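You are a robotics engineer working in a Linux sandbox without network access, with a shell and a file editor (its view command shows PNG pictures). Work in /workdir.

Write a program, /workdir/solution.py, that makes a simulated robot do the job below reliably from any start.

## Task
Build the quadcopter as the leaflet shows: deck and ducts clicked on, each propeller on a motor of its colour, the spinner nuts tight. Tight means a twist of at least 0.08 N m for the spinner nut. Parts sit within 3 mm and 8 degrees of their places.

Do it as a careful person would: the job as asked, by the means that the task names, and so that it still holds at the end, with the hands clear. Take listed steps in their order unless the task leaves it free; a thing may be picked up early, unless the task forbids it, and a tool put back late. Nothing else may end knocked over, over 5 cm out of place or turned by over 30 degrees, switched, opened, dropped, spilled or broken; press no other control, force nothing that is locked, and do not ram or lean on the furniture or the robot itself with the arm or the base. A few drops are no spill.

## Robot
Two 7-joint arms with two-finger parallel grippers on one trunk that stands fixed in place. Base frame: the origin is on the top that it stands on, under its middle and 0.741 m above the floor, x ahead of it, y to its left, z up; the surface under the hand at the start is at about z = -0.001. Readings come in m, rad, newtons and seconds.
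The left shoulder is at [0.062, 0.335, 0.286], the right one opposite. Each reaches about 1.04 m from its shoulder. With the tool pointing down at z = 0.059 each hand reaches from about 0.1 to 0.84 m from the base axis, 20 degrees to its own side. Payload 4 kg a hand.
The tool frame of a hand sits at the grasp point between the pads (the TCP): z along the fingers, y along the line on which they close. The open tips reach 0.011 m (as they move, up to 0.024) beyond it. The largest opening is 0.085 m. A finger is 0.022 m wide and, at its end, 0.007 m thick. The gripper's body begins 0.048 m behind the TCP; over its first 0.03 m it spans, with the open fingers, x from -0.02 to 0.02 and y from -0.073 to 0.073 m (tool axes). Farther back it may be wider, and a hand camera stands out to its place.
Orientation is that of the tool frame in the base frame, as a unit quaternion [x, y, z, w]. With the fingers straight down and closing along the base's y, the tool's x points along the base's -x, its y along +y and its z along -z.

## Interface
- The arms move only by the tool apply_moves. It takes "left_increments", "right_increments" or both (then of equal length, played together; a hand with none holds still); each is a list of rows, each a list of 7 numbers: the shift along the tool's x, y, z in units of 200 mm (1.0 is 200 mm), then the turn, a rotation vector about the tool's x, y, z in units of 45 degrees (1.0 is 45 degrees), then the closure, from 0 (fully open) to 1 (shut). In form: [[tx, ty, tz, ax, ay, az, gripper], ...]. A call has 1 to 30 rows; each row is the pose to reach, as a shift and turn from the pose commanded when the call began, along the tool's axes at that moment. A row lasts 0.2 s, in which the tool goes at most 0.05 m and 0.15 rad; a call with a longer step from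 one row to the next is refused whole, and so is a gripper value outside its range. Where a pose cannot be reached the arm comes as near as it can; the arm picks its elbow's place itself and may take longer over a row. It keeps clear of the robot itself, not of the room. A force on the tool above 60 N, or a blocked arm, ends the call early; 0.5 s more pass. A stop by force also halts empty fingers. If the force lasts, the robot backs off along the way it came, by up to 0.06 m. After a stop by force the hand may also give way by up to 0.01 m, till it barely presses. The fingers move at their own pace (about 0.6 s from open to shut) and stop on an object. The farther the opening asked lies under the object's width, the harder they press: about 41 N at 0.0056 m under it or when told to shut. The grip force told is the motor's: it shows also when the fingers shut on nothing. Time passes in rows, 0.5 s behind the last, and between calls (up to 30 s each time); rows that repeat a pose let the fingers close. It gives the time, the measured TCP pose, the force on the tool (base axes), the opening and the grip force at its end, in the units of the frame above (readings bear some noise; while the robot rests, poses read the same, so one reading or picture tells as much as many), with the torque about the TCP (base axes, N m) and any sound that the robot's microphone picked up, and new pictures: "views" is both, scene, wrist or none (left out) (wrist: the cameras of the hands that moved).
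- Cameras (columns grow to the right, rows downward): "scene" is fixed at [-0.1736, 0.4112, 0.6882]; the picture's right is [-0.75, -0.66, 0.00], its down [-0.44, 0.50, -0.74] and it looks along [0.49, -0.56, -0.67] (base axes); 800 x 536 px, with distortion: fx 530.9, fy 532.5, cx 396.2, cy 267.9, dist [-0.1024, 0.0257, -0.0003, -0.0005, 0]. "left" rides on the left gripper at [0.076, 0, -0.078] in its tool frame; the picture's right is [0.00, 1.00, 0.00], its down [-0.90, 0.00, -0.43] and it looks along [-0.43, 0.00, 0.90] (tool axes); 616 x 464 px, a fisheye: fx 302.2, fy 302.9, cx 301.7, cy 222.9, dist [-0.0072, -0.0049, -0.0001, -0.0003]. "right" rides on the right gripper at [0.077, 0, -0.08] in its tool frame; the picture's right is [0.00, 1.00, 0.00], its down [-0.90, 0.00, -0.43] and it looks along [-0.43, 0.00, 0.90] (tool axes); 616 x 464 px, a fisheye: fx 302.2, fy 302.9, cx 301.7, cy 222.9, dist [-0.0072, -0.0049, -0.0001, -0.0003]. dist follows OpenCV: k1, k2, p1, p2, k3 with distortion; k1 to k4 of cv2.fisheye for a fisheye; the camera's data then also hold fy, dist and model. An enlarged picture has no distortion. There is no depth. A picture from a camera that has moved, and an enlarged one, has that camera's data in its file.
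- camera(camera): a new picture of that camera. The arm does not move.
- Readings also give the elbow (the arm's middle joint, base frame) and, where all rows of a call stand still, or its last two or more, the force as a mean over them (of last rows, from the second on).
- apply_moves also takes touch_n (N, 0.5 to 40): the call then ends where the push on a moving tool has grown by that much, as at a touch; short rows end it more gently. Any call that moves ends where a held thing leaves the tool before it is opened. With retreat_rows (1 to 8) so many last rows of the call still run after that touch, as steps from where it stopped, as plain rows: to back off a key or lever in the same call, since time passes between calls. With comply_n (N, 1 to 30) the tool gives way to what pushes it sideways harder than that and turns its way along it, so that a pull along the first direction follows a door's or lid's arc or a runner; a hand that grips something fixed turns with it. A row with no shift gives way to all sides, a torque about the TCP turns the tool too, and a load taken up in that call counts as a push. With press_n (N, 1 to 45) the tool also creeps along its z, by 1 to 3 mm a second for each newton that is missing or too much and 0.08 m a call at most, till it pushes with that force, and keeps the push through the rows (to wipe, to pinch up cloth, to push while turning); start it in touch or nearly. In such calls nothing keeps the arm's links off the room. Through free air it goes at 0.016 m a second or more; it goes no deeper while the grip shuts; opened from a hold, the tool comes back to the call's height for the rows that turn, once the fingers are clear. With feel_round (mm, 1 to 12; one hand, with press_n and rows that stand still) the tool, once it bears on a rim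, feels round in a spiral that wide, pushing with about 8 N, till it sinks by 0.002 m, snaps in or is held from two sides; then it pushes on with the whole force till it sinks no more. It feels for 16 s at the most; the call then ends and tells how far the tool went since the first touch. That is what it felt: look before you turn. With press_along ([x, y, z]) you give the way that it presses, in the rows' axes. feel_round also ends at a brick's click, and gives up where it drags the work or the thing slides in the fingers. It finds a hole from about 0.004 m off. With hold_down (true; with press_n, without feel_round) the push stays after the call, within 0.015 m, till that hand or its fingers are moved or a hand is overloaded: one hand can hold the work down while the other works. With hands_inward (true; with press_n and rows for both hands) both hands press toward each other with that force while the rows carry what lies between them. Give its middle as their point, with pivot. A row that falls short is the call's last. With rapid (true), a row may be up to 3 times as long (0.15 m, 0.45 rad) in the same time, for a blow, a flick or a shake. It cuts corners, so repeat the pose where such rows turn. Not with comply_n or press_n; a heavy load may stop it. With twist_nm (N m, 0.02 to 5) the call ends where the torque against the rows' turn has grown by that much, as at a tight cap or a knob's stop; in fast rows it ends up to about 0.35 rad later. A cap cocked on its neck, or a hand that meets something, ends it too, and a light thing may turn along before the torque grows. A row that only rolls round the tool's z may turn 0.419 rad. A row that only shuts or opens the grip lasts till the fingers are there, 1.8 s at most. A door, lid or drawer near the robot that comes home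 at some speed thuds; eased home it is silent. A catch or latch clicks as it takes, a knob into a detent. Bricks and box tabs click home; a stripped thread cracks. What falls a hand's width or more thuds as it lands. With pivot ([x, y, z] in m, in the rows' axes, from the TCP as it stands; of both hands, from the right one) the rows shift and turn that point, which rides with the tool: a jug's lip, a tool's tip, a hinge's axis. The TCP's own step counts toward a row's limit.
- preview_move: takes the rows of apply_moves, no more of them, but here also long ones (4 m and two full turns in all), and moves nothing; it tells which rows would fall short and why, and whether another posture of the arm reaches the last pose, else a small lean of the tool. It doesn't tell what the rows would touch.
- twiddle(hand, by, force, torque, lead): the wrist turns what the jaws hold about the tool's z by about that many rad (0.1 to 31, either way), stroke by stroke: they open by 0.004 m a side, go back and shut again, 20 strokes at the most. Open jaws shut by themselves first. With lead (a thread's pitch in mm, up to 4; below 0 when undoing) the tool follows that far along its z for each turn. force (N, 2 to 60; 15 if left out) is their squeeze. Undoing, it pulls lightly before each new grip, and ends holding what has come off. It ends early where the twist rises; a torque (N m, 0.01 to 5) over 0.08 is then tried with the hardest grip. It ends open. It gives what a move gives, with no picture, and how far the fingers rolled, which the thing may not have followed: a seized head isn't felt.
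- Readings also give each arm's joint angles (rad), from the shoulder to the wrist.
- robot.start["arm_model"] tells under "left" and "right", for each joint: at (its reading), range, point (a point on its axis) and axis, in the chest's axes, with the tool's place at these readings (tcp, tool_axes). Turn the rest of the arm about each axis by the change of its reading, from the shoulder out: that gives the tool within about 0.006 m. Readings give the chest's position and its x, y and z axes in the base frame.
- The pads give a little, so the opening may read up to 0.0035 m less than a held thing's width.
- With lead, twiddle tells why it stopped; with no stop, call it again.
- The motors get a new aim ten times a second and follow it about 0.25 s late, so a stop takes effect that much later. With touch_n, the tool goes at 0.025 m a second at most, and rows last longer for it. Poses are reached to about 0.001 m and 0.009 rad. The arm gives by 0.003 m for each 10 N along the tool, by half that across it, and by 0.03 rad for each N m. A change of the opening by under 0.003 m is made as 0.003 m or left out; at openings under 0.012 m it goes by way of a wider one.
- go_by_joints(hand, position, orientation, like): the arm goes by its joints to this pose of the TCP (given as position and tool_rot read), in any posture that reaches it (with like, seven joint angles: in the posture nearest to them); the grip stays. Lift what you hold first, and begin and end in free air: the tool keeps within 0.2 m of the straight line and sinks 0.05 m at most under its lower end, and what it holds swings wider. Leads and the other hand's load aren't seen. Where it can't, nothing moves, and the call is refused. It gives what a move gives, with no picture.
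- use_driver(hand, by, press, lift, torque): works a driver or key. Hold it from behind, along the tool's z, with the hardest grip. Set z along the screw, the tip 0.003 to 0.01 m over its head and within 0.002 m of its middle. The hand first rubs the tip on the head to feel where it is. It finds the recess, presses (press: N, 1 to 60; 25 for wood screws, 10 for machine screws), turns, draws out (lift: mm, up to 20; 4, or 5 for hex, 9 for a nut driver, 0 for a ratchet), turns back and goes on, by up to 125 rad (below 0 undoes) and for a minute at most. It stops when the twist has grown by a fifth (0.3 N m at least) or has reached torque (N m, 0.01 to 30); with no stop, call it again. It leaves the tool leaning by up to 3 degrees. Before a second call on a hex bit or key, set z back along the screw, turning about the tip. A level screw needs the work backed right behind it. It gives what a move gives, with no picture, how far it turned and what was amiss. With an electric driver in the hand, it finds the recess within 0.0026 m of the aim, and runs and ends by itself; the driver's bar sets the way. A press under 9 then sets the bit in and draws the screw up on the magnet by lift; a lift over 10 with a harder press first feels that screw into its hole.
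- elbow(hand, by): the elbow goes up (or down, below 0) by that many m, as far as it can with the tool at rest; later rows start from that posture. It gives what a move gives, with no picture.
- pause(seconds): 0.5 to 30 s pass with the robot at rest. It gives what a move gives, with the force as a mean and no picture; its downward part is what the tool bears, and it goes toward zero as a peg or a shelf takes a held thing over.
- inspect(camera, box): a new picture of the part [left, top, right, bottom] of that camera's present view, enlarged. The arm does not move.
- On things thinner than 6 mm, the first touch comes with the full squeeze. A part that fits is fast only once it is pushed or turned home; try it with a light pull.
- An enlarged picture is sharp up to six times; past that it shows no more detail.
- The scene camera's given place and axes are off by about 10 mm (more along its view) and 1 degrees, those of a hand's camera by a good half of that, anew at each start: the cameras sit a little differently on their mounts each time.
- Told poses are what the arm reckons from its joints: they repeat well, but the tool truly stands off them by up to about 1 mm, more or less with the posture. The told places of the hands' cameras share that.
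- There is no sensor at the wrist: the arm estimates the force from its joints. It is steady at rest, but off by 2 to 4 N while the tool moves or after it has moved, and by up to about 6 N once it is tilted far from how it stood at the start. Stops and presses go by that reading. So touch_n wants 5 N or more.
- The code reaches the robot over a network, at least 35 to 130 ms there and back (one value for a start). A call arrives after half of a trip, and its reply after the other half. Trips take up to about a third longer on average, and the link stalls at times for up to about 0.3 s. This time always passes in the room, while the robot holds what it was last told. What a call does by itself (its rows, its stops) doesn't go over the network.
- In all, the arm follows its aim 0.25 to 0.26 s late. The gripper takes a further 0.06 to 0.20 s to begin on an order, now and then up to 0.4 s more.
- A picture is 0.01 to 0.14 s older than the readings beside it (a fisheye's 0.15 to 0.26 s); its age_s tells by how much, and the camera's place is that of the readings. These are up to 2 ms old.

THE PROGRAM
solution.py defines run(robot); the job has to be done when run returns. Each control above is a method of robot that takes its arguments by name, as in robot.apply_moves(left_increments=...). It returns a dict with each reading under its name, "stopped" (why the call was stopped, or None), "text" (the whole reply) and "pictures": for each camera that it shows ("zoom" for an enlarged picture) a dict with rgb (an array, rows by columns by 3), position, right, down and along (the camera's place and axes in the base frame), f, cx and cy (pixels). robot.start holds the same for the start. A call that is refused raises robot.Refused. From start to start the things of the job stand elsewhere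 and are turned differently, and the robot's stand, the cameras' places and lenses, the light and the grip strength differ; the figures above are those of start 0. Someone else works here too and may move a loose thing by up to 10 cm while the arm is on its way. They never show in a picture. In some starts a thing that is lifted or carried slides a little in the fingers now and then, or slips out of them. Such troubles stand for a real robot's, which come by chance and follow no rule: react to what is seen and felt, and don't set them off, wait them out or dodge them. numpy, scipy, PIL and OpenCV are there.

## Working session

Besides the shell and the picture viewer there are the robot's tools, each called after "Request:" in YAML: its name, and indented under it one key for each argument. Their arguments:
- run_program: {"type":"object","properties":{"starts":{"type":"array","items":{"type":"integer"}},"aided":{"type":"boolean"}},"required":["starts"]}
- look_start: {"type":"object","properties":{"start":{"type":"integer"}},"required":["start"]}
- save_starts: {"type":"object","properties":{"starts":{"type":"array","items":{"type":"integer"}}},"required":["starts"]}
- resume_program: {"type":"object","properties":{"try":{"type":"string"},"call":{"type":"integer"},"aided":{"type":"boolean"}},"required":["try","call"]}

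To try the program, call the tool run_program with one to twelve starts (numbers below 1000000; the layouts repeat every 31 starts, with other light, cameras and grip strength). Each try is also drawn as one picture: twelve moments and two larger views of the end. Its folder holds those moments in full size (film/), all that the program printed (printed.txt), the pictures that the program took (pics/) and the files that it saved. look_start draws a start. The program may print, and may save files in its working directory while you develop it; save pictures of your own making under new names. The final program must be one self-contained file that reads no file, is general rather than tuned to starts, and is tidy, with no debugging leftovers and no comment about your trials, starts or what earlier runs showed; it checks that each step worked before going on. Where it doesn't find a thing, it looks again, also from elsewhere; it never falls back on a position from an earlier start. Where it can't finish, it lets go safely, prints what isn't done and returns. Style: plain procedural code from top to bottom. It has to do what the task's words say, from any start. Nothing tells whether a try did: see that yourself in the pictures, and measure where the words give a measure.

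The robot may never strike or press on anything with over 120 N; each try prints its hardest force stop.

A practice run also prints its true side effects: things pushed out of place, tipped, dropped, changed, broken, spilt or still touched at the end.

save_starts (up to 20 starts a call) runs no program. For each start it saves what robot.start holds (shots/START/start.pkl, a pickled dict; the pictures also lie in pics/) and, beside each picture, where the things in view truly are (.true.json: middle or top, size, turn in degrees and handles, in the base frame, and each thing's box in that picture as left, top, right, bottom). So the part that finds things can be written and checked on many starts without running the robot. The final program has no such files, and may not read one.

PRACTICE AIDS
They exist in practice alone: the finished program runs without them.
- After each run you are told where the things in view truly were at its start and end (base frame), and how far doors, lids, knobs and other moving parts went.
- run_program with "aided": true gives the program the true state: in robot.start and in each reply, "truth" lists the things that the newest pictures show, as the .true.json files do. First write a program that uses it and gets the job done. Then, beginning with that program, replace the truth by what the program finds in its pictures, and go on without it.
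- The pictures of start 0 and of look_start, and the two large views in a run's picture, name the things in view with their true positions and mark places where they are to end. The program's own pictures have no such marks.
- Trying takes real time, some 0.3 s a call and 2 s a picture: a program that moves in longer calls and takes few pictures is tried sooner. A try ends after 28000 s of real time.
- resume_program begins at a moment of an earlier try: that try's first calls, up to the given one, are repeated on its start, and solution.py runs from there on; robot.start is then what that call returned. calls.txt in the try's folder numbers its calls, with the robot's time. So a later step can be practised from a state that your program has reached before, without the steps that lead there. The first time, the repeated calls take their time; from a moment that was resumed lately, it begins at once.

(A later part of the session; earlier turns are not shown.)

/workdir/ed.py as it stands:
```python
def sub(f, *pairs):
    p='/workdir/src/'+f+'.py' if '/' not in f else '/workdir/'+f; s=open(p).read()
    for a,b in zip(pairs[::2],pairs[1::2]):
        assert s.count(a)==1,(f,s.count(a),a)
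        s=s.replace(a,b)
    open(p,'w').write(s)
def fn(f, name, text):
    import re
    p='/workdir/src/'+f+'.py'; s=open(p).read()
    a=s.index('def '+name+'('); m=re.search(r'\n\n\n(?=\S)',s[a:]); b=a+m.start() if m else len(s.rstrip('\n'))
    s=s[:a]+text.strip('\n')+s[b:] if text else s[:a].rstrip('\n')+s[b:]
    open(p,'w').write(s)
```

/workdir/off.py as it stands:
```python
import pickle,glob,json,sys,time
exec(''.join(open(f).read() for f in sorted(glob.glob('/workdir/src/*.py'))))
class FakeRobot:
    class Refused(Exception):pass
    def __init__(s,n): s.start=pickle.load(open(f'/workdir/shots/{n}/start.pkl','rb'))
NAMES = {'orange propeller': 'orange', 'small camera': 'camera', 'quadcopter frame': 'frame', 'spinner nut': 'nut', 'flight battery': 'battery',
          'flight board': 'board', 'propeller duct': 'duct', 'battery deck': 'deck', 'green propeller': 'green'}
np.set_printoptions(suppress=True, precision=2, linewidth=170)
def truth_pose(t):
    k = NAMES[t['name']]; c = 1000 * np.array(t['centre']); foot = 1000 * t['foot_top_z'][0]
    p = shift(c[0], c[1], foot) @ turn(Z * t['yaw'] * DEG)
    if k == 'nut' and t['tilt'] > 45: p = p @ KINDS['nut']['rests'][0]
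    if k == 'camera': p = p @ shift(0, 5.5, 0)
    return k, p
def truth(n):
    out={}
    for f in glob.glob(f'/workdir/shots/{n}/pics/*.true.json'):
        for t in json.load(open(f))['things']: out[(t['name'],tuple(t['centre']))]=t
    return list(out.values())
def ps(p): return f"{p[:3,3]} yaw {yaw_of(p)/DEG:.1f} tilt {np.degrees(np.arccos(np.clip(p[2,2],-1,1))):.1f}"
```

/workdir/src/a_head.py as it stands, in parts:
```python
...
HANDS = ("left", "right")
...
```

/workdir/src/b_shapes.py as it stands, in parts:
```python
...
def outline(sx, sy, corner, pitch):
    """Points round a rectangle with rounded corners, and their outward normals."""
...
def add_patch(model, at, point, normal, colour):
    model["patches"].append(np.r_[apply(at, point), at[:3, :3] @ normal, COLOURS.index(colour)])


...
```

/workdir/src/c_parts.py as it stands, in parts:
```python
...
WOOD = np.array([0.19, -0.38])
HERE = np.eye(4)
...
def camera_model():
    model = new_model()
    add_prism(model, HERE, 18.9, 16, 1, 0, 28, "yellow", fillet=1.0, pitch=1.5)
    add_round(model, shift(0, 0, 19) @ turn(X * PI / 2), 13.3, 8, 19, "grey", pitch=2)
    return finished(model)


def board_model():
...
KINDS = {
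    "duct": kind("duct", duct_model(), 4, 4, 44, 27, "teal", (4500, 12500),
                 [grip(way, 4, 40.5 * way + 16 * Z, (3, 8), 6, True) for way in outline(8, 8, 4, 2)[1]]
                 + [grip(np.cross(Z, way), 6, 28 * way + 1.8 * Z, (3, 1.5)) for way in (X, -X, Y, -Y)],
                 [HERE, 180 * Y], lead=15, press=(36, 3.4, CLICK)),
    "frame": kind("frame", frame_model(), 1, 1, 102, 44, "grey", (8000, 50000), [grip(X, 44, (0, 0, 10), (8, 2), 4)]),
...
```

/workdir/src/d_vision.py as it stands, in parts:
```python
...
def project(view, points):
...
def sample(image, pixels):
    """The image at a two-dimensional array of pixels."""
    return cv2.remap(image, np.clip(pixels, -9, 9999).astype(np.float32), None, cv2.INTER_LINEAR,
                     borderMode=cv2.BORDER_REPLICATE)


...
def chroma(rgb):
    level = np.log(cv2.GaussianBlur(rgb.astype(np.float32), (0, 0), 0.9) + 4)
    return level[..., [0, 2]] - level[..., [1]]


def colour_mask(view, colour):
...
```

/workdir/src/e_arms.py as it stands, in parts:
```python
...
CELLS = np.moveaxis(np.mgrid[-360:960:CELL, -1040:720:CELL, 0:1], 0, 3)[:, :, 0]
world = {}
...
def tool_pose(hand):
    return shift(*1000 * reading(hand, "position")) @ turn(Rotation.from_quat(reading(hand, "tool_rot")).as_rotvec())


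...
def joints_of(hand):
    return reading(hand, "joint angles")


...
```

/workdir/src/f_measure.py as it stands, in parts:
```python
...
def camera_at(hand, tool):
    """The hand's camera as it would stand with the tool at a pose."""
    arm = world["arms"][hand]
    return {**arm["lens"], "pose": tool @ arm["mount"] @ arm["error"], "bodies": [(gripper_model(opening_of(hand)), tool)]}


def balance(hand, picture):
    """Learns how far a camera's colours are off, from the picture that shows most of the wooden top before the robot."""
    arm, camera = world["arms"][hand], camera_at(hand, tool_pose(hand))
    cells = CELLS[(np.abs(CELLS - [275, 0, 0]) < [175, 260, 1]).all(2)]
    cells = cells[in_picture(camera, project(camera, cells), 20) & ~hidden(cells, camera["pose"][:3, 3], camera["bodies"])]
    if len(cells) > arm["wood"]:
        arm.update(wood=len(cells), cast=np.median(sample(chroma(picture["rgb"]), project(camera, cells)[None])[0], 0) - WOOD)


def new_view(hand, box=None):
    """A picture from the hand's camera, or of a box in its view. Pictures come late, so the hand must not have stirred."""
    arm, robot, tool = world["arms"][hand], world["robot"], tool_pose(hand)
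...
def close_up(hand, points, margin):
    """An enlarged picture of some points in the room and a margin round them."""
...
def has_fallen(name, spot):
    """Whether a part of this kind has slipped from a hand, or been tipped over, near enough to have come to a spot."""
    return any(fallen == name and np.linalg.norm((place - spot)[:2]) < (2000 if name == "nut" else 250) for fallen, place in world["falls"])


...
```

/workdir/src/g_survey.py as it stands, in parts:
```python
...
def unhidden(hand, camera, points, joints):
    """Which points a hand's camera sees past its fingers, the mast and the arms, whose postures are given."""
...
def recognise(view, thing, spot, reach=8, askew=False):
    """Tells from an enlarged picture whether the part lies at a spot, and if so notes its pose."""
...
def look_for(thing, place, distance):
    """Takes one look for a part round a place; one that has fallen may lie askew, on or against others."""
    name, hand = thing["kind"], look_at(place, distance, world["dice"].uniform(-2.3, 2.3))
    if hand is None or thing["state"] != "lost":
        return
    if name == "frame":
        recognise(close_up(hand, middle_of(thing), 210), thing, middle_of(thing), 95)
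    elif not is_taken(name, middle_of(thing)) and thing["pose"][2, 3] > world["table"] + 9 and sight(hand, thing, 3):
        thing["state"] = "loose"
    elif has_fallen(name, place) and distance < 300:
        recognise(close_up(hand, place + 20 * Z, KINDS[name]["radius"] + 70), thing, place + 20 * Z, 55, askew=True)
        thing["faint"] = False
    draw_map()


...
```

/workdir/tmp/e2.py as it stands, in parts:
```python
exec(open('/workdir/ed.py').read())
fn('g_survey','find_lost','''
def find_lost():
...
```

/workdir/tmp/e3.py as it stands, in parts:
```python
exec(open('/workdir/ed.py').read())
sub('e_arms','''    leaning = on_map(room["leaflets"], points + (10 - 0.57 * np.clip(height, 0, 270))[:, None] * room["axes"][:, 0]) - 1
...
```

View /workdir/tmp/m.png

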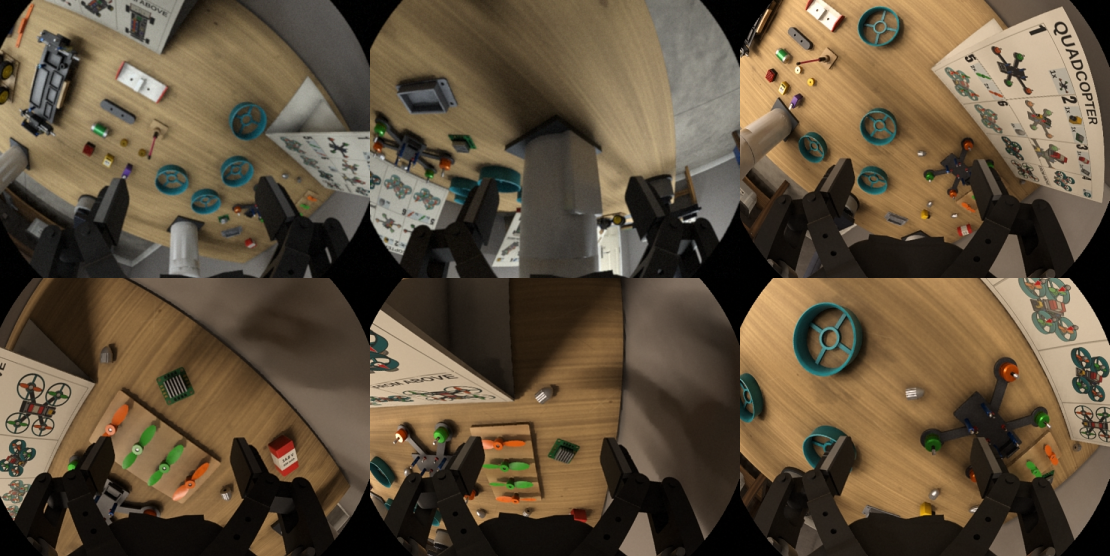

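```bash
cd /workdir && cat src/i_work.py src/j_main.py
```

```text
# ---------------------------------------------------------------- handling

def holding(hand):
    """Whether the fingers still stand on the part that they took."""
    arm = world["arms"][hand]
    return 86.5 - 85.5 * arm["closure"] < opening_of(hand) < arm["width"] + 2.2 and reading(hand, "grasp_force") > 8


def let_go(hand, state, play=10.0, back=45.0):
    """Opens the fingers and draws them back; state is what has become of the part."""
    arm = world["arms"][hand]
    thing, held = arm["load"]
    move_thing(thing, tool_pose(hand) @ held)
    thing["state"], arm["load"] = state, None
    if (state == "lost" or thing["pose"][2, 2] < 0.8 and thing["kind"] != "nut") and thing["kind"] != "frame":
        world["falls"].append((thing["kind"], middle_of(thing)))
    set_opening(hand, min(85.5, arm["width"] + play))
    if back:
        glide(hand, tool_pose(hand) @ shift(0, 0, -back), step=6)


def grasp_at(hand, thing, hold):
    """The tool's pose for a hold. Close by the arm's base it is turned a little aside; the fingers then turn the part along."""
    grasps = [turned(thing["kind"], thing["pose"], Z * a * DEG) @ hold for a in (0, -7, 7, -14, 14)]
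    cramped = np.linalg.norm((grasps[0][:3, 3] - shoulder_of(hand))[:2]) < 150
    return next((grasp for grasp in grasps if cramped and not meets_body(hand, grasp @ shift(0, 0, 2))), grasps[0])


def take_hold(thing, plan):
    """Grips a part as planned; False if it has moved or the fingers do not get round it."""
    hand, hold, planned = plan["hand"], plan["tool"], thing["pose"]
    arm = world["arms"][hand]
    thing["failures"].append((hand, hold))
    if not park(other_hand(hand)):
        return False
    set_opening(hand, plan["opening"])
    if not travel(hand, planned @ hold @ shift(0, 0, -45), *stations(planned @ hold)):
        return False
    for reach in (12, 3):
        if not still_there(hand, thing, reach):
            return False
        grasp = grasp_at(hand, thing, hold)
        if not (can_glide(hand, stations(grasp)[0], [thing]) and arrive(hand, grasp @ shift(0, 0, -22))):
            return False
    touched = glide(hand, grasp, step=2.0, touch_n=7)["stopped"]
    if gap(tool_pose(hand), grasp)[0] > (2 if touched else 4):
        glide(hand, grasp @ shift(0, 0, -45), step=6)
        return False
    set_opening(hand, KINDS[thing["kind"]]["grips"][0]["width"] - 12)
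    thing.update(state="held", source=thing["pose"])
    arm.update(load=(thing, shift(*(inverse(tool_pose(hand)) @ grasp)[:3, 3] * [1, 0, 1]) @ inverse(hold)), aslant=plan["slack"] > 0,
               width=plan["width"] + np.clip(opening_of(hand) + 1 - plan["width"], 0, plan["slack"]))
    if not holding(hand):
        let_go(hand, "loose", plan["opening"] - plan["width"])
        return False
    return True


def lift(hand):
    """Takes the gripped part up; False if it did not come along."""
    thing, grasp = world["arms"][hand]["load"][0], world["arms"][hand]["aim"]
    glide(hand, shift(0, 0, 45 if can_glide(hand, shift(0, 0, 45) @ grasp, [thing]) else 22) @ grasp, step=4)
    if not holding(hand):
        let_go(hand, "lost", back=0)
        return False
    thing["failures"].clear()
    return True


def set_down(hand, target):
    """Sets the held part down on the table; False if it cannot get there or the place is taken."""
    arm = world["arms"][hand]
    thing, target = arm["load"][0], shift(0, 0, arm["table"] - world["table"]) @ target
    tool = target @ inverse(arm["load"][1])
    world["taken"].append((target[:3, 3], 30))
    if not travel(hand, shift(0, 0, 36) @ tool, *stations(tool)) or not holding(hand):
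        return False
    if not arm["aslant"]:
        sight_load(hand)
    tool = target @ inverse(arm["load"][1])
    corners = apply(tool, [(x, 0, tip_reach(arm["width"])) for x in (-11, 11)])
    tool = shift(0, 0, max(0.3, arm["table"] + 0.7 - corners[:, 2].min())) @ tool
    if not can_glide(hand, shift(0, 0, 6) @ tool, [thing]):
        return False
    glide(hand, shift(0, 0, 32) @ tool, step=6)
    if not glide(hand, shift(0, 0, 6) @ tool, step=4, touch_n=8)["stopped"]:
        glide(hand, tool, step=1.2, touch_n=7)
    if gap(tool_pose(hand), tool)[0] > 5 or not holding(hand):
        glide(hand, shift(0, 0, 45) @ tool, step=6)
        return False
    world["taken"].pop()
    let_go(hand, "loose", 14)
    move_thing(thing, target)
    return still_there(hand, thing, 8)


def roll_out(nut):
    """Rolls a lying nut away from what it lies against, under the end face of the shut fingers."""
    middle, centre = middle_of(nut), np.r_[apply(nut["pose"], 6 * Z)[:2], world["table"] + 8.2]
    ways = np.outer([1, -1], unit(np.cross(nut["pose"][:3, 2], Z)))
    gains = fixed_distance(centre + 20 * ways) - fixed_distance(centre[None])
    way, strokes = ways[gains.argmax()], itertools.product((0, 10, 18, 21, 24, 27, 30), (16, 12, 8), (1, -1), HANDS)
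    for lean, length, side, hand in strokes if gains.max() > 8 else ():
        tool = pointing(np.arctan2(*side * way[1::-1]), -side * lean * DEG)
        start = shift(*centre) @ tool @ shift(side * (8 - length), 0, -8.2 - tip_reach(0))
        end = shift(*length * way) @ start @ shift(side * length)
        poses = [start @ shift(0, 0, -40), start, end, end @ shift(0, 0, -40)]
        if world["arms"][hand]["calibrated"] and clear_posture(hand, poses, 0, ignore=[nut]) is not None and park(other_hand(hand)):
            nut["rolls"] += 1
            set_opening(hand, 0)
            if travel(hand, *poses) and still_there(hand, nut, 3):
                found = shift(*middle_of(nut) - middle)
                glide(hand, found @ start, step=3, touch_n=8)
                if gap(tool_pose(hand), found @ start)[0] < 3:
                    send(hand, list(found @ np.array([start] * 5 + [*np.linspace(start, end, length + 2)])), press_n=8)
                glide(hand, tool_pose(hand) @ shift(0, 0, -40), step=4)
                nut["pose"] = shift(*length * way) @ nut["pose"]
                still_there(hand, nut, 20)
            return True
    return False


def slide_leaflet():
    """Pushes the leaflet a little way from the wall with the shut fingers, to make room for a hand beside it."""
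    hand, axes = "right", world["room"]["axes"]
    depth, side = (CELLS[world["room"]["leaflets"] == 0] @ axes)[:, :2].T
    edge = np.sort(side)[10]
    corner = shift(*axes @ [np.sort(depth[side < edge + 40])[5], edge, world["table"]]) @ turn(Z * yaw_of(axes))
    for tilt, yaw in itertools.product((60, 40), (0, -20, 20)):
        start, end = (corner @ shift(70, aside, 136) @ pointing(yaw * DEG, tilt * DEG) @ shift(0, 0, -7) for aside in (-24, SLIDE - 13.5))
        poses = [start @ shift(0, 0, -40), start, end @ shift(0, 0, -40)]
        if clear_posture(hand, poses, 0) is not None and park(other_hand(hand)):
            set_opening(hand, 0)
            if travel(hand, *poses, end) and arrive(hand, start, 4):
                glide(hand, end, step=2, touch_n=8)
                world["slot"] = edge + SLIDE - gap(tool_pose(hand), end)[0] - 2
                glide(hand, shift(*-8 * axes[:, 1]) @ tool_pose(hand))
                glide(hand, tool_pose(hand) @ shift(0, 0, -40), step=8)
                take_stock(hand)
                return True
    return False


def height_over(hand, seat):
    """How far the held part is above its seat."""
    return (inverse(things_of("frame")[0]["pose"] @ seat) @ tool_pose(hand) @ world["arms"][hand]["load"][1])[2, 3]


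def sight_frame(hand, reach):
    frame = things_of("frame")[0]
    if frame["state"] != "lost" and not sight(hand, frame, reach):
        frame["state"] = "lost"
    return frame["state"] != "lost"


def keep_to_frame(hand):
    """Measures the frame; if it has been moved, finds it and takes the hand back to where it stood over it."""
    frame, opening = things_of("frame")[0], opening_of(hand)
    stand = inverse(frame["pose"]) @ tool_pose(hand)
    for _ in range(3):
        if gap(frame["pose"] @ stand, tool_pose(hand))[0] < 4 and sight_frame(hand, 8):
            return True
        look_round(frame)
        if frame["state"] != "lost" and park(other_hand(hand)):
            set_opening(hand, opening)
            travel(hand, frame["pose"] @ stand)
    return False


def insert(hand, seat):
    """Brings the held part over its seat, lines it up by sight and lowers it; False if it does not go in."""
    arm, frame = world["arms"][hand], things_of("frame")[0]
    lead, hover = KINDS[arm["load"][0]["kind"]]["lead"], max(45, OVERHEAD - seat[2, 3])

    def aim(height):
        return frame["pose"] @ shift(0, 0, height) @ seat @ inverse(arm["load"][1])

    def line_up(reach):
        return (holding(hand) and sight_load(hand) and sight_frame(hand, reach)
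                and can_glide(hand, aim(6)) and arrive(hand, aim(lead + 2 + reach / 3)))

    if frame["state"] == "lost" or not travel(hand, aim(hover), *stations(aim(0))):
        return False
    top, world["snapped"] = tool_pose(hand)[2, 3], False
    if line_up(10) and line_up(3):
        send(hand, [aim(height) for height in np.arange(lead + 2, -1.1, -1.0)], touch_n=12)
        for force in (12, 20, 0):
            if not (sight_frame(hand, 3) or world["snapped"]):
                break
            sight_load(hand)
            if world["snapped"] or height_over(hand, seat) < 2.4:
                return True
            if force and holding(hand):
                send(hand, [arm["aim"]] * 2, press_n=force, feel_round=force / 6, press_along=(-arm["aim"][2, :3]).tolist())
    glide(hand, shift(0, 0, top - tool_pose(hand)[2, 3]) @ tool_pose(hand), step=4)
    return False


def press_home(name, seat):
    """Presses with the finger tips on a part that lies on its seat, harder and harder, till it snaps in.

    Returns the hand that stands over the seat afterwards, if any.
    """
    frame, (opening, level, forces) = things_of("frame")[0], KINDS[name]["press"]
    stands = [(hand, seat @ shift(0, 0, level + tip_reach(opening) + 6) @ pointing(k * PI / 2)) for hand in HANDS for k in range(4)]
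    stands.sort(key=lambda entry: gap(frame["pose"] @ entry[1], tool_pose(entry[0]))[1] + 4 * world["arms"][entry[0]]["parked"])
    for hand, stand in stands:
        poses = [shift(0, 0, z) @ frame["pose"] @ stand for z in (40, 3)]
        if world["arms"][hand]["calibrated"] and clear_posture(hand, poses, opening) is not None and park(other_hand(hand)):
            set_opening(hand, opening)
            if not (travel(hand, *poses) and keep_to_frame(hand) and arrive(hand, frame["pose"] @ stand)):
                return None
            glide(hand, frame["pose"] @ shift(0, 0, -8.5) @ stand, step=1.5, touch_n=7)
            for force in forces:
                if not world["snapped"]:
                    send(hand, [world["arms"][hand]["aim"]] * 6, press_n=force)
            for height in (6, 20, 45):
                glide(hand, frame["pose"] @ shift(0, 0, height) @ stand, step=8)
            return hand
    return None


def tighten(hand):
    """Screws the nut between the fingers down till the twist has risen to half as much again as is asked."""
    arm, reply = world["arms"][hand], {"stopped": None}
    for _ in range(5):
        if not reply["stopped"]:
            reply = note(world["robot"].twiddle(hand=hand, by=14, lead=1.0, torque=0.12))
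    arm["closure"] = 1 - (arm["width"] + 10) / 85.5
    track_aim(hand)
    return "torque asked" in (reply["stopped"] or "")



# ---------------------------------------------------------------- building

def put_away(hand):
    """Frees a hand: what it holds goes back on the table, and what has slipped out is noted as lost."""
    arm = world["arms"][hand]
    for _ in range(2):
        if arm["load"] and holding(hand):
            thing, held = arm["load"]
            glide(hand, shift(0, 0, 25) @ tool_pose(hand), step=6)
            rest = min(KINDS[thing["kind"]]["rests"], key=lambda rest: angle_between(rest[2, :3], thing["source"][2, :3]) + rest[2, 3] / 99)
            way = {"hand": hand, "tool": inverse(held), "width": arm["width"], "slack": 0.0, "cost": 0.0}
            plan = None if thing["kind"] == "frame" else plan_shift(thing, rest, bool, [way])
            set_down(hand, plan["target"] if plan else thing["source"])
    if arm["load"] and holding(hand):
        glide(hand, shift(0, 0, arm["table"] - middle_of(arm["load"][0])[2]) @ tool_pose(hand), step=4, touch_n=6)
    if arm["load"]:
        let_go(hand, "lost", back=45 * holding(hand))


def relocate(thing, plan):
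    """Takes a part to another place on the table."""
    if plan is None:
        return False
    done = take_hold(thing, plan) and lift(plan["hand"]) and set_down(plan["hand"], plan["target"])
    put_away(plan["hand"])
    thing["moves"] += done
    return done


def clear_away(thing):
    return relocate(thing, plan_handier(thing, can_stand_up))


def settle_frame(away=0):
    """Sees to it that the frame stands where all its seats can be worked on; False while that is not yet so."""
    frame = things_of("frame")[0]
    world["site"] = frame["pose"]
    sites = building_sites(away)
    if sites[0] is frame["pose"]:
        return True
    ways = ways_to_pick(frame, frame["pose"], False)[:6]
    for site in sites[:40]:
        blockers = in_the_way("frame", site)
        plans = plan_setting(frame, ways, [site])
        if ways and (blockers or plans):
            world["site"] = site
            clear_away(blockers[0]) if blockers else relocate(frame, plans[0])
            return False
    return True


def distance_over(thing, place):
    """A part's distance from a pose with which it is lined up; None if it is not."""
    distance, angle = gap(thing["pose"], place)
    if KINDS[thing["kind"]]["symmetry"] > 4:
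        angle = angle_between(thing["pose"][:3, 2], Z)
    return distance if np.linalg.norm((thing["pose"] - place)[:2, 3]) < 2.5 and angle < 6 * DEG else None


def check_seat(hand, thing, seat):
    """Measures a part that has been let go on the frame: its distance from its seat, or None if it is not over it."""
    frame, model = things_of("frame")[0], KINDS[thing["kind"]]["model"]
    if not keep_to_frame(hand):
        return None
    thing["pose"] = place = frame["pose"] @ seat
    spread = (0.3, 0.3, 2, 0.3, 0.3, 5) if thing["kind"] == "nut" else (1, 1, 1 if KINDS[thing["kind"]]["press"] else 0.1, 2, 2, 5)
    starts = [shift(0, 0, z) @ place for z in np.arange(0, 2 * KINDS[thing["kind"]]["proud"] + 0.1, 3)]
    found = best_fit(model, starts, portrait(hand, model, place, 8), spread, others=neighbours(thing, place[:3, 3]),
                     reaches=(2, 1.5, 0.9, 0.55, 0.35))
    if agrees(found):
        thing["pose"] = found["pose"]
    elif not sight(hand, thing, 10):
        thing["state"] = "lost"
        return None
    return distance_over(thing, place)


def make_fast(hand, thing, seat):
    """Lets go of a part in its seat, presses it home or screws it down where that is asked, and checks it."""
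    name, frame = thing["kind"], things_of("frame")[0]
    fast = tighten(hand) if name == "nut" else world["snapped"] or not KINDS[name]["press"]
    grasp = inverse(frame["pose"]) @ tool_pose(hand)
    let_go(hand, "loose")
    for _ in range(4):
        distance = check_seat(hand, thing, seat)
        if distance is None or fast and distance < 2.2:
            return distance is not None
        if name == "nut":
            fast = arrive(hand, frame["pose"] @ grasp, 3) and tighten(hand)
            grasp = inverse(frame["pose"]) @ tool_pose(hand)
            glide(hand, shift(0, 0, 45) @ tool_pose(hand), step=6)
        elif KINDS[name]["press"]:
            hand, fast = press_home(name, seat), world["snapped"] or KINDS[name]["press"][2] is not CLICK
            if hand is None:
                break
    return False


def seat_under(thing, seat):
    """The seat, turned as the part is, if the part already lies in it and only has to be made fast; else None."""
    facts, frame = KINDS[thing["kind"]], things_of("frame")[0]
    for k in range(facts["symmetry"]):
        target = seat @ turn(Z * 2 * PI * k / facts["symmetry"])
        distance = distance_over(thing, frame["pose"] @ target)
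        if distance is not None and distance < 2 * facts["proud"] + 2:
            return target
    return None


def mount(thing, plan):
    """Picks a part up, sets it into its seat and makes it fast."""
    hand, frame = plan["hand"], things_of("frame")[0]
    if not take_hold(thing, plan):
        return False
    seat, world["snapped"] = seat_under(thing, plan["target"]), thing["snapped"]
    for _ in range(3 if seat is None and lift(hand) else 0):
        if holding(hand) and insert(hand, shift(0, 0, KINDS[thing["kind"]]["proud"]) @ plan["target"]):
            seat = plan["target"]
            break
        if holding(hand):
            look_round(frame)
    if seat is not None and make_fast(hand, thing, seat):
        thing.update(state="seated", on_frame=seat, pose=frame["pose"] @ seat)
    thing["snapped"] = world["snapped"]
    put_away(hand)
    return thing["state"] == "seated"


def make_room(parts):
    """Clears the way to parts that no hand or camera can get at.

    First a nut is rolled out, then the fingers may go right up to the walls and the leaflet's foot, then the leaflet is
    slid aside, then the neighbours are moved.
    """
    if any(thing["kind"] == "nut" and thing["state"] == "loose" and thing["pose"][2, 2] < 0.5 and thing["rolls"] < 4
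           and fixed_distance(middle_of(thing)[None])[0] < 25 and roll_out(thing) for thing in parts):
        return True
    if not world["leeway"] and any(room_distance(place_of(thing)[None])[0] < 100 for thing in parts):
        world["leeway"] = True
        return True
    depths = [middle_of(thing) @ world["room"]["axes"][:, 0] for thing in parts]
    if world["slot"] is None and max(depths, default=0) > world["room"]["back"] - LEAFLET - 20 and slide_leaflet():
        return True
    world["taken"] += [(place_of(thing), 130) for thing in parts]
    near = [(distance_to(model_of(other["kind"]), other["pose"], place_of(thing)[None])[0] + 70 * (other["kind"] == "frame"), other)
            for thing in parts for other in things_of(None, "loose") if other is not thing and other["moves"] < 4]
    return any(distance < 125 and (not settle_frame(220) if other["kind"] == "frame" else clear_away(other))
               for distance, other in sorted(near, key=lambda entry: entry[0]))


def advance(jobs):
    """Does the next thing that brings one of a step's jobs on; a job that is done leaves the list."""
    if things_of(None, "lost"):
        find_lost()
    frame = things_of("frame")[0]
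    if frame["state"] == "lost" or not settle_frame():
        return
    jobs.sort(key=lambda job: (1, 0, 2)[min(2, len(in_the_way(job[0], frame["pose"] @ job[1])))])
    name, seat = jobs[0]
    jobs.append(jobs.pop(0))
    blockers = in_the_way(name, frame["pose"] @ seat)
    parts = [thing for thing in blockers if thing["kind"] == name][:1] or things_of(name, "loose")
    for thing in blockers:
        if not any(thing is part for part in parts):
            plan = plan_handier(thing, can_stand_up)
            if plan or any(thing is other for other in in_the_way(name, frame["pose"] @ seat, 3)):
                relocate(thing, plan) if plan else make_room([thing])
                return
    plans = [(thing, plan_seating(thing, seat)) for thing in parts]
    plans = sorted((entry for entry in plans if entry[1]), key=lambda entry: entry[1]["cost"])
    if plans:
        if mount(*plans[0]):
            jobs.pop()
            world.update(taken=[], leeway=False)
        return
    for thing in sorted(parts, key=lambda thing: len(thing["failures"]) - can_stand_up(thing)):
        plan = plan_handier(thing, lambda moved: plan_seating(moved, seat))
        if plan:
            if relocate(thing, plan):
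                jobs.insert(0, jobs.pop())
            elif len(thing["failures"]) % 3 == 2 and thing["state"] == "loose":
                make_room([thing])
            return
    if not make_room(parts + [thing for thing in things_of(name, "lost") if thing["pose"] is not None and has_fallen(name, place_of(thing))]):
        for thing in parts:
            thing["state"] = "lost"


def build(steps):
    """Works through the leaflet's steps; what is done is struck from them."""
    survey()
    for jobs in steps if any(arm["calibrated"] for arm in world["arms"].values()) else ():
        for _ in range(12 + 8 * len(jobs)):
            if jobs:
                advance(jobs)
        if jobs:
            break


def run(robot):
    set_up(robot)
    steps = [list(step) for step in STEPS]
    try:
        build(steps)
    except robot.Refused as refusal:
        print(f"The robot refused a call: {refusal}")
    for hand in sorted(HANDS, key=lambda hand: world["arms"][hand]["parked"]):
        put_away(hand)
        park(hand)
    missing = [KINDS[name]["title"] for jobs in steps for name, _ in jobs]
    print("Not fitted: " + ", ".join(missing) + "." if missing else "The quadcopter is built.")
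```

```bash
cd /workdir && cat src/a_head.py src/h_plan.py; cat build.py ed.py
```

```text
"""Builds the quadcopter of the leaflet with two arms.

Every part has a small solid model. A part is found by its colour, measured by fitting the model's
edges to enlarged pictures, measured again in the hand, set on the frame and checked there.
Lengths are in mm and angles in rad; a pose is a 4 x 4 matrix.
"""
import itertools

import cv2
import numpy as np
from scipy import ndimage
from scipy.optimize import least_squares
from scipy.spatial.distance import cdist
from scipy.spatial.transform import Rotation

PI = np.pi
DEG = PI / 180
X, Y, Z = np.eye(3)
HANDS = ("left", "right")


# ---------------------------------------------------------------- poses

def unit(v):
    return v / (np.linalg.norm(v, axis=-1, keepdims=True) + 1e-12)


def shift(x=0.0, y=0.0, z=0.0):
    pose = np.eye(4)
    pose[:3, 3] = x, y, z
    return pose


def turn(rotvec):
    pose = np.eye(4)
    pose[:3, :3] = cv2.Rodrigues(np.asarray(rotvec, float))[0]
    return pose


def inverse(pose):
    back = np.eye(4)
    back[:3, :3] = pose[:3, :3].T
    back[:3, 3] = -pose[:3, :3].T @ pose[:3, 3]
    return back


def apply(pose, points):
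    return np.asarray(points, float) @ pose[:3, :3].T + pose[:3, 3]


def rotvec_of(pose):
    return Rotation.from_matrix(pose[:3, :3]).as_rotvec()


def yaw_of(pose):
    return np.arctan2(pose[1, 0], pose[0, 0])


def wrap(angle, period=2 * PI):
    return (angle + period / 2) % period - period / 2


def angle_between(a, b):
    return np.arccos(np.clip(unit(a) @ unit(b), -1, 1))


def gap(a, b):
    """The distance and the angle between two poses."""
    return np.linalg.norm(a[:3, 3] - b[:3, 3]), np.linalg.norm(rotvec_of(inverse(a) @ b))


def nudged(pose, motion):
    """The pose shifted by motion[:3] and turned about its origin by motion[3:], in base axes."""
    moved = turn(motion[3:]) @ pose
    moved[:3, 3] = pose[:3, 3] + motion[:3]
    return moved



# ---------------------------------------------------------------- choosing a grasp

def tips_on(grip, approach, floors):
    """Where the finger tips go, in the part's axes, so that the pads cover most of the faces; and how much they cover.

    A floor is a direction and the level along it that both corners of the tips have to stay above.
    """
    across, upward, edge = np.cross(grip["axis"], grip["up"]), grip["up"], np.cross(grip["axis"], approach)
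    ticks, shares = np.arange(-16, 16.1, 0.4), np.linspace(-0.8, 0.8, 5)
    tips = (grip["centre"] + ticks[:, None, None] * across + ticks[:, None] * upward).reshape(-1, 3)
    for up, level in floors:
        tips = tips[tips @ up - 11 * abs(edge @ up) >= level - 0.05]
    if not len(tips):
        return None, 0.0
    spots = grip["centre"] + (shares[:, None, None] * grip["span"][0] * across + shares[:, None] * grip["span"][1] * upward).reshape(-1, 3)
    depth, aside = (tips[:, None] - spots) @ approach, np.abs((tips[:, None] - spots) @ edge)
    cover = (np.min if grip["pinch"] else np.mean)(np.clip(np.minimum(depth, 11 - aside) / 2 + 0.25, 0, 1), axis=1)
    best = np.argmax(cover - 0.01 * np.abs((tips - grip["centre"]) @ edge) + 0.002 * np.minimum(depth.min(1), 3))
    return tips[best], cover[best]


def holds(thing, source, target, seating):
    """The ways to hold a part that is to go from one pose to another, as the tool's poses in the part's axes."""
    name, facts, found = thing["kind"], KINDS[thing["kind"]], []
    bounds = [(way, level + 2 + min(len(thing["failures"]), 4)) for way, level in walls()]
    depths = [world["table"] + 1.2] + [middle_of(thing)[2] - 2] * has_fallen(name, middle_of(thing))
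    for grip, angle, lowest in itertools.product(facts["grips"], range(-180, 180, 10), depths):
        approach = turn(grip["axis"] * angle * DEG)[:3, :3] @ -grip["up"]
        leans = [angle_between(approach, -pose[2, :3]) / DEG for pose in (source, target)]
        even = abs(source[2, :3] @ grip["axis"]) < 0.6 and abs(target[2, :3] @ grip["axis"]) < 0.2
        if not even or leans[0] > 72 or leans[1] > (facts["slant"] if seating else 70) + 2:
            continue
        if grip["slack"] and (seating or min(source[2, 2], target[2, 2]) < 0.99):
            continue
        if grip["pinch"] and min(source[2, :3] @ grip["up"], target[2, :3] @ grip["up"]) < 0.95:
            continue
        if approach[2] > 0.01 if grip["ledge"] else grip["floor"] is None and (seating or approach[2] < 0):
            continue
        floors = [(way @ source[:3, :3], level - way @ source[:3, 3] + abs(way @ source[:3, :3] @ grip["axis"]) * (grip["width"] / 2 + 11))
                  for way, level in ((Z, lowest), *bounds)]
        if not seating:
            floors.append((target[2, :3], world["table"] + (1.2 if leans[1] < 5 else -4.5) - target[2, 3]))
        if seating or grip["ledge"]:
            floors.append((Z, grip["floor"]))
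        if name == "frame" and things_of("battery", "seated"):
            floors.append((Z, 7 + leans[0]))
        tips, cover = tips_on(grip, approach, floors)
        for side in (-1, 1) if cover > (0.9 if grip["pinch"] and not world["leeway"] else 0.3) else ():
            tool = shift(*tips - tip_reach(grip["width"]) * approach)
            tool[:3, :3] = np.array([np.cross(side * grip["axis"], approach), side * grip["axis"], approach]).T
            under = sum(max(0.0, -pose[2, :3] @ tool[:3, 0] - 0.55) for pose in (source, target))
            cost = sum(leans) / 20 + 6 * (1 - cover) + 10 * under + 0.12 * (grip["width"] - facts["grips"][0]["width"])
            centres, radii = balls_on_tool([source @ tool, target @ tool], grip["width"])
            if (centres[..., 2] - radii)[:, radii > 8].min() > world["table"] + 1:
                found.append({"tool": tool, "width": grip["width"], "slack": grip["slack"], "cost": cost + 3 * grip["slack"] ** 0.3})
    return sorted(found, key=lambda hold: hold["cost"])


def stations(grasp):
    """The poses that a hand passes at a grasp: just short of it, drawn back from it, and lifted."""
    return [shift(0, 0, 2) @ grasp, grasp @ shift(0, 0, -45), shift(0, 0, 22) @ grasp]


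def strain(hand, thing, pose, hold, opening):
    """How awkward it is to have the open hand round a part at a pose, and to come there; None if it cannot be done."""
    poses = stations(pose @ hold["tool"])
    joints = clear_posture(hand, poses, opening, ignore=[thing])
    if joints is None or hand_room(hand, [poses[0] @ shift(0, 0, -back) for back in range(3, 40, 3)], opening, ignore=[thing]).min() < 0:
        return None
    return np.abs(joints) @ [0, 0, 2, 0, 0.5, 0, 0.3] + 1.5 * max(0.0, abs(joints[3] - 1.6) - 0.6) + 5 * max(0.0, 0.4 - abs(joints[5]))


def ways_to_pick(thing, target, seating):
    """Every hand and hold with which a part can be picked up so as to end turned like the target, the best first."""
    source = at_rest(thing["kind"], thing["pose"], world["table"])
    source, ways = thing["pose"] if source is None else source, []
    for hold, hand in itertools.product(holds(thing, source, target, seating), HANDS):
        for play in (16, 8) if world["arms"][hand]["calibrated"] and not (hold["slack"] and len(ways) > 9) else ():
            opening = min(85, hold["width"] + hold["slack"] + play)
            cost = strain(hand, thing, source, hold, opening)
            if cost is not None:
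                failures = sum(tried == hand and gap(tool, hold["tool"])[1] < 0.1 for tried, tool in thing["failures"])
                cost += hold["cost"] + 0.5 * world["arms"][hand]["parked"] + 4 / play + failures
                ways.append({**hold, "hand": hand, "opening": opening, "cost": cost})
                break
    return sorted(ways, key=lambda way: way["cost"])


def plan_seating(thing, seat):
    """The best way to take a part straight to its seat on the frame, or None."""
    frame, count, plans = things_of("frame")[0], KINDS[thing["kind"]]["symmetry"], []
    for way in ways_to_pick(thing, frame["pose"] @ seat, True):
        if plans and way["cost"] > min(plan["cost"] for plan in plans):
            break
        for k in range(count):
            target = seat @ turn(Z * 2 * PI * k / count)
            cost = strain(way["hand"], thing, frame["pose"] @ target, way, way["width"] + 8)
            if cost is not None:
                outward = (target @ way["tool"])[:2, 0] @ seat[:2, 3] / 100
                plans.append({**way, "target": target, "cost": way["cost"] + cost + 0.7 + outward})
    return min(plans, key=lambda plan: plan["cost"], default=None)


def fixed_distance(points):
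    """The distance to everything that stays where it is, and to a strip along the table's open edge."""
    brink = np.maximum(points @ world["room"]["axes"][:, 0] - world["room"]["front"] - 80, points[:, 2] - world["table"])
    return np.min([room_distance(points), brink] + [distance_to(model, pose, points) for model, pose in world["fixtures"]], axis=0)


def reaches_of(points):
    return np.array([np.linalg.norm((points - shoulder_of(hand))[:, :2], axis=1) for hand in HANDS])


def ease_of(points):
    """For each hand, how far the points lie within the ring where it works with ease."""
    idle = np.array([[not world["arms"][hand]["calibrated"]] for hand in HANDS])
    return np.minimum(reaches_of(points) - 278, 700 - reaches_of(points)) - 1000 * idle


def table_spots(stride, room):
    """A grid of the places on the table that are in easy reach and have so much room round them."""
    spots = CELLS[::stride, ::stride][world["room"]["inside"][::stride, ::stride]] + world["table"] * Z
    return spots[(ease_of(spots).max(0) > 0) & (fixed_distance(spots + 8 * Z) > room)]


def motors_at(pose):
    return apply(pose, [(x, y, 0) for x, y, _ in MOTORS])


def in_the_way(name, pose, finger_room=24):
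    """The loose parts that lie where such a part is to go; a nut also needs room for the fingers."""
    found = []
    for thing in things_of(None, "loose"):
        points = apply(thing["pose"], KINDS[thing["kind"]]["model"]["edges"][::3, :3]) * [1, 1, 0] + (pose[2, 3] + 10) * Z
        room = np.linalg.norm((points - pose[:3, 3])[:, :2], axis=1).min() - KINDS[name]["radius"]
        if name == "frame" and room < 60:
            room = distance_to(model_of(name), pose, points + 2 * Z).min() - 8
        if thing["kind"] != "frame" and room < (finger_room if thing["kind"] == "nut" and name in ("frame", "duct") else 3):
            found.append(thing)
    return found


def building_sites(away):
    """Poses of the frame in which a hand can work and turn over every seat; first those about so far from where it is."""
    here = things_of("frame")[0]["pose"]
    poses = [here] + [shift(*spot) @ turn(Z * (yaw_of(here) + k * PI / 8)) for spot in table_spots(5, 60) for k in range(-4, 4)]
    seats = np.vstack([np.vstack([motors_at(pose), pose[:3, 3]]) for pose in poses])
    spare = np.min([ease_of(seats).max(0), reaches_of(seats).min(0) - 180, fixed_distance(seats + 8 * Z) - 44,
                    fixed_distance(seats + 138 * Z) - 112], axis=0).reshape(-1, 5).min(1)
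    least = min(6, spare.max() - 10)
    if not away and spare[0] > least - (14 if things_of(None, "seated") else 6):
        return [here]
    poses = sorted((pose for pose, room in zip(poses, spare) if room > least), key=lambda pose: abs(gap(pose, here)[0] - away))[:400]
    return sorted(poses, key=lambda pose: len(in_the_way("frame", pose)) + abs(gap(pose, here)[0] - away) / 150 + gap(pose, here)[1])


def free_spots(thing, hands):
    """Bare places on the table, in reach of the hands, with room for a part and the fingers; the handiest first."""
    spots = table_spots(4, 20)
    room = fixed_distance(spots + 8 * Z)
    for other in things_of(None, "loose", "lost"):
        if other is not thing and other["pose"] is not None:
            room = np.minimum(room, distance_to(KINDS[other["kind"]]["model"], other["pose"], spots + 10 * Z))
    for place, radius in [(motor, 68) for motor in motors_at(world["site"])] + world["taken"]:
        room = np.minimum(room, np.linalg.norm(spots - place, axis=1) - radius)
    room -= KINDS[thing["kind"]]["radius"]
    ease = ease_of(spots) - 5
    merit = np.minimum(room, 45) + 0.2 * np.clip(ease, -40, 100).sum(0) + 0.2 * np.minimum(fixed_distance(spots + 110 * Z), 130)
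    chosen = []
    for k in np.argsort(0.04 * np.linalg.norm(spots - middle_of(thing), axis=1) - merit):
        reached = any(ease[HANDS.index(hand), k] > 0 for hand in hands)
        if room[k] > 10 and reached and all(np.linalg.norm(spots[k] - spot) > 55 for spot in chosen):
            chosen.append(spots[k])
    return chosen[:16]


def plan_setting(thing, ways, targets):
    """The ways to set a part down on the table at any of the targets, the best first."""
    costs = [(way, target, strain(way["hand"], thing, shift(0, 0, 2.5) @ target, way, min(85, way["width"] + way["slack"] + 12)))
             for way in ways for target in targets]
    plans = [{**way, "target": target, "cost": way["cost"] + cost} for way, target, cost in costs if cost is not None]
    return sorted(plans, key=lambda plan: plan["cost"])


def plan_shift(thing, rest, suits, ways=None):
    """A way to set a part down at a bare place, lying as rest says, in a pose for which suits is true; or None."""
    ways = ways or ways_to_pick(thing, shift(0, 0, world["table"]) @ rest, False)
    for some in filter(None, (ways[:4], ways[4:14])):
        for spot in free_spots(thing, {way["hand"] for way in some}):
            targets = [shift(*spot) @ turn(Z * (yaw_of(thing["pose"] @ inverse(rest)) + k * PI / 6)) @ rest for k in range(12)]
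            for plan in plan_setting(thing, some, [target for target in targets if max(gap(target, thing["pose"]) / np.array([20, 0.3])) > 1])[:4]:
                before, thing["pose"] = thing["pose"], plan["target"]
                good, thing["pose"] = suits(thing), before
                if good:
                    return plan
    return None


def next_rests(thing):
    """The ways to set a part down that bring it nearer to upright; a flat one on its back is leant so that it falls over."""
    facts, level = KINDS[thing["kind"]], thing["pose"][2, 2]
    if facts["height"] > 0.8 * facts["radius"]:
        halfway = [rest for rest in facts["rests"] if abs(rest[2, 2]) < 0.1]
    else:
        halfway = [shift(0, 0, z) @ lying(facts, turn(way * lean * DEG)) for lean in (51, 61) for z in (12, 24) for way in (X, -X, Y, -Y)]
    return [HERE] * bool(level > -0.6) + halfway * bool(level < -0.5)


def can_stand_up(thing):
    return any(ways_to_pick(thing, shift(0, 0, world["table"]) @ rest, False) for rest in next_rests(thing))


def plan_handier(thing, suits):
    """A way to stand a part upright where suits is true, or else to lay it down where it can be stood up."""
    alike = [rest for rest in KINDS[thing["kind"]]["rests"] if rest[2, 2] < 0.9 and rest[2, :3] @ thing["pose"][2, :3] > 0.6]
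    plans = (plan_shift(thing, rest, suits if rest is HERE else can_stand_up) for rest in next_rests(thing) + alike * (thing["moves"] < 6))
    return next(filter(None, plans), None)
import sys,glob
s=''.join(open(f).read() for f in sorted(glob.glob('/workdir/src/*.py')))
for d in sys.argv[1:]: s+='\n\n'+open(f'/workdir/dev/{d}.py').read()
open('/workdir/solution.py','w').write(s)
compile(s,'solution.py','exec');print(len(s.splitlines()),'lines')
def sub(f, *pairs):
    p='/workdir/src/'+f+'.py' if '/' not in f else '/workdir/'+f; s=open(p).read()
    for a,b in zip(pairs[::2],pairs[1::2]):
        assert s.count(a)==1,(f,s.count(a),a)
        s=s.replace(a,b)
    open(p,'w').write(s)
def fn(f, name, text):
    import re
    p='/workdir/src/'+f+'.py'; s=open(p).read()
    a=s.index('def '+name+'('); m=re.search(r'\n\n\n(?=\S)',s[a:]); b=a+m.start() if m else len(s.rstrip('\n'))
    s=s[:a]+text.strip('\n')+s[b:] if text else s[:a].rstrip('\n')+s[b:]
    open(p,'w').write(s)
```

```bash
cd /workdir && cp -r src src_bak13 && cat > tmp/e1.py <<'E'
exec(open('/workdir/ed.py').read())
fn('f_measure','balance','''
def balance(hand, picture):
    """Learns how far a camera's colours are off, from the picture that shows most of the wooden top before the robot."""
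    arm, camera = world["arms"][hand], camera_at(hand, tool_pose(hand))
    cells = CELLS[(np.abs(CELLS - [275, 0, 0]) < [175, 260, 1]).all(2)]
    seen = unhidden(hand, camera, cells, {side: joints_of(side) for side in HANDS})
    casts = sample(chroma(picture["rgb"]), project(camera, cells)[None])[0, seen] - WOOD
    casts = casts[np.linalg.norm(casts - arm["cast"], axis=1) < (0.13 if arm["wood"] > 1500 else 0.22)]
    if len(casts) > arm["wood"]:
        arm.update(wood=len(casts), cast=np.median(casts, 0))
''')
sub('f_measure','(2000 if name == "nut" else 250)','(2000 if name == "nut" else 500)')
sub('c_parts','''13.3, 8, 19, "grey", pitch=2)
''','''13.3, 8, 19, "grey", pitch=2)
    for point in outline(14, 11, 0, 4)[0]:
        add_patch(model, HERE, point, -Z, "yellow")
''')
sub('g_survey','''        recognise(close_up(hand, place + 20 * Z, KINDS[name]["radius"] + 70), thing, place + 20 * Z, 55, askew=True)
        thing["faint"] = False
''','''        view = close_up(hand, place + 20 * Z, KINDS[name]["radius"] + 70)
        if any((colour_mask(view, colour) > 0).mean() > 0.002 for colour in KINDS[name]["colours"]):
            recognise(view, thing, place + 20 * Z, 55, askew=True)
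            thing["faint"] = False
''')
E
python3 tmp/e1.py; sed -n 60,85p runs/042_start77/calls.txt | cut -c1-250; cat dry.py | head -70
```

```text
60 107.9 s go_by_joints
61 108.7 s apply_moves
62 108.9 s camera
63 113.0 s go_by_joints
64 113.8 s apply_moves
65 114.0 s camera
66 119.2 s go_by_joints
67 122.3 s go_by_joints
68 127.9 s go_by_joints
69 130.3 s go_by_joints
70 131.7 s go_by_joints
71 136.1 s go_by_joints
72 138.7 s go_by_joints
73 140.5 s go_by_joints
74 142.6 s go_by_joints
75 144.8 s go_by_joints
76 147.6 s go_by_joints
77 152.0 s go_by_joints
78 156.1 s go_by_joints
79 161.9 s go_by_joints
80 165.2 s go_by_joints
81 168.7 s go_by_joints
82 172.7 s go_by_joints
83 174.6 s go_by_joints
84 178.7 s go_by_joints
85 181.7 s go_by_joints
exec(open('/workdir/off.py').read())
V='-v' in sys.argv
def setj(hand,j):
    t=forward(hand,j)[0][0]; R=world['readings']
    R[hand+'_joint angles']=list(j); R[hand+'_position']=t[:3,3]/1000; R[hand+'_tool_rot']=Rotation.from_matrix(t[:3,:3]).as_quat()
    world['arms'][hand]['aim']=t
    c,r=arm_balls(hand,j,opening_of(hand)); d=(room_distance(c[0,:-12])-r[:-12])
    st=[]; f=sys._getframe()
    while f: st.append(f.f_code.co_name); f=f.f_back
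    if 'slide_leaflet' not in st:
        S['wall']=min(S['wall'],d.min())
        if d.min()<0: print('   WALL %.0f'%d.min(),r[d.argmin()],c[0,d.argmin()].round(),st[2:6])
def swing(hand,joints,pose=None):
    S['t']+=0.8+np.abs(joints-joints_of(hand)).max()/0.35; setj(hand,joints); return True
def send(hand,poses,**o):
    j=joints_of(hand); arm=world['arms'][hand]; S['t']+=0.6+0.2*len(poses)
    for pose in poses[::-3][::-1]:
        for _ in range(4):
            tool, points, axes = (v[0] for v in forward(hand, j))
            e = np.r_[(pose[:3, 3] - tool[:3, 3]) / 1000, rotvec_of(pose @ inverse(tool))]
            J = np.hstack([np.cross(axes, tool[:3, 3] - points) / 1000, axes]).T
            j=j+J.T@np.linalg.solve(J@J.T+1e-6*np.eye(6),e)
    world['readings'][hand+'_opening']=(arm['width']-1 if arm['load'] else 85.5*(1-arm['closure']))/1000
    setj(hand,j); world['snapped']=world['snapped'] or 'press_n' in o
    return {'stopped':None}
sight=still_there=lambda *a:True
sight_load=lambda *a:True
holding=lambda hand:bool(world['arms'][hand]['load'])
def tighten(hand): S['t']+=150; return True
def check_seat(hand,thing,seat): thing['pose']=things_of('frame')[0]['pose']@seat; return 0.
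survey=lambda:None
meets_body=lambda *a:False
def find_lost():
    for t in things_of(None,"lost"):
        if t["pose"] is not None: t["state"]="loose"
look_round=lambda t:None
def take_stock(hand):
    S['log'].append('s:SLIDE'); R=world['room']; L=R['leaflets']==0; side=CELLS@R['axes'][:,1]
    R['leaflets']=ndimage.distance_transform_edt(~((L|ndimage.shift(L,SLIDE/CELL*R['axes'][:2,1],order=0))&(side>world['slot'])),(0.87*CELL,CELL))
def wrapf(n):
    f=globals()[n]
    def g(*a,**k):
        t=time.time(); src=ps(a[0]['pose']) if isinstance(a[0],dict) else ''; r=f(*a,**k)
        if n=='travel':
            if not r: pickle.dump((world,a),open('tmp/route_%s_%d.pkl'%(S['dir'].split('start')[-1],min(3,S['log'].count('!travel'))),'wb')); S['log'].append('!travel'); V and print('   travel FAILED',a[0],ps(a[1]))
        elif a[1] is not None:
            S['log'].append(('' if n=='mount' else n[0]+':')+a[0]['kind'][:4]+('~' if a[1]['slack'] else '.')+a[1]['hand'][0]+('' if r else '!')); world['leeway'] and n=='relocate' and S['log'].append('lee:%.0f'%a[1]['width'])
            V and print(n,a[0]['kind'],a[1]['hand'],src,'->',ps(a[1]['target']),'hold',ps(a[1]['tool']),r)
        return r
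    globals()[n]=g
_ro=roll_out
def roll_out(t):
    r=_ro(t); r and S['log'].append('s:ROLL'+'+'*bool(world['leeway'])); return r
for n in ('mount','relocate','travel','shove'):
    if n in globals(): wrapf(n)
def load(d):
    world.clear(); world.update(pickle.load(open(f'{d}/world.pkl','rb'))); world.setdefault('taken',[]); world.setdefault('foreign',np.False_); world['slot']=None; world['leeway']=0; world['falls']=[]; world['dice']=np.random.default_rng(0); S['dir']=d
    for k in ('inside','leaflets','clutter'):
        if world['room'][k].shape[0]==300: world['room'][k]=np.pad(world['room'][k],((40,0),(10,0)),mode='edge')[:330,:440]
    for t in world['things']: t.setdefault('faint',False); t.setdefault('snapped',False); t.setdefault('moves',0); t.setdefault('rolls',0)
    for a in world['arms'].values(): a.setdefault('met',[])
    world['fixtures']=[(stand_model(),HERE)]+[f[:2] for f in world['fixtures'][1:]]
    if len(world['fixtures'])>1:
        R=world['room']; cl=(R['clutter']==0)&~(distance_to(*world['fixtures'][1][:2],CELLS.reshape(-1,3)).reshape(CELLS.shape[:2])<40); R['clutter']=CELL*ndimage.distance_transform_edt(~cl)
    S.update(t=0,wall=1e3,log=[])
S={}
if __name__=='__main__':
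  for d in [a for a in sys.argv[1:] if a[0]!='-']:
    load(d); t=time.time(); lost=[t_['kind'] for t_ in things_of(None,'lost')]
    missing=[]; idle=0
```

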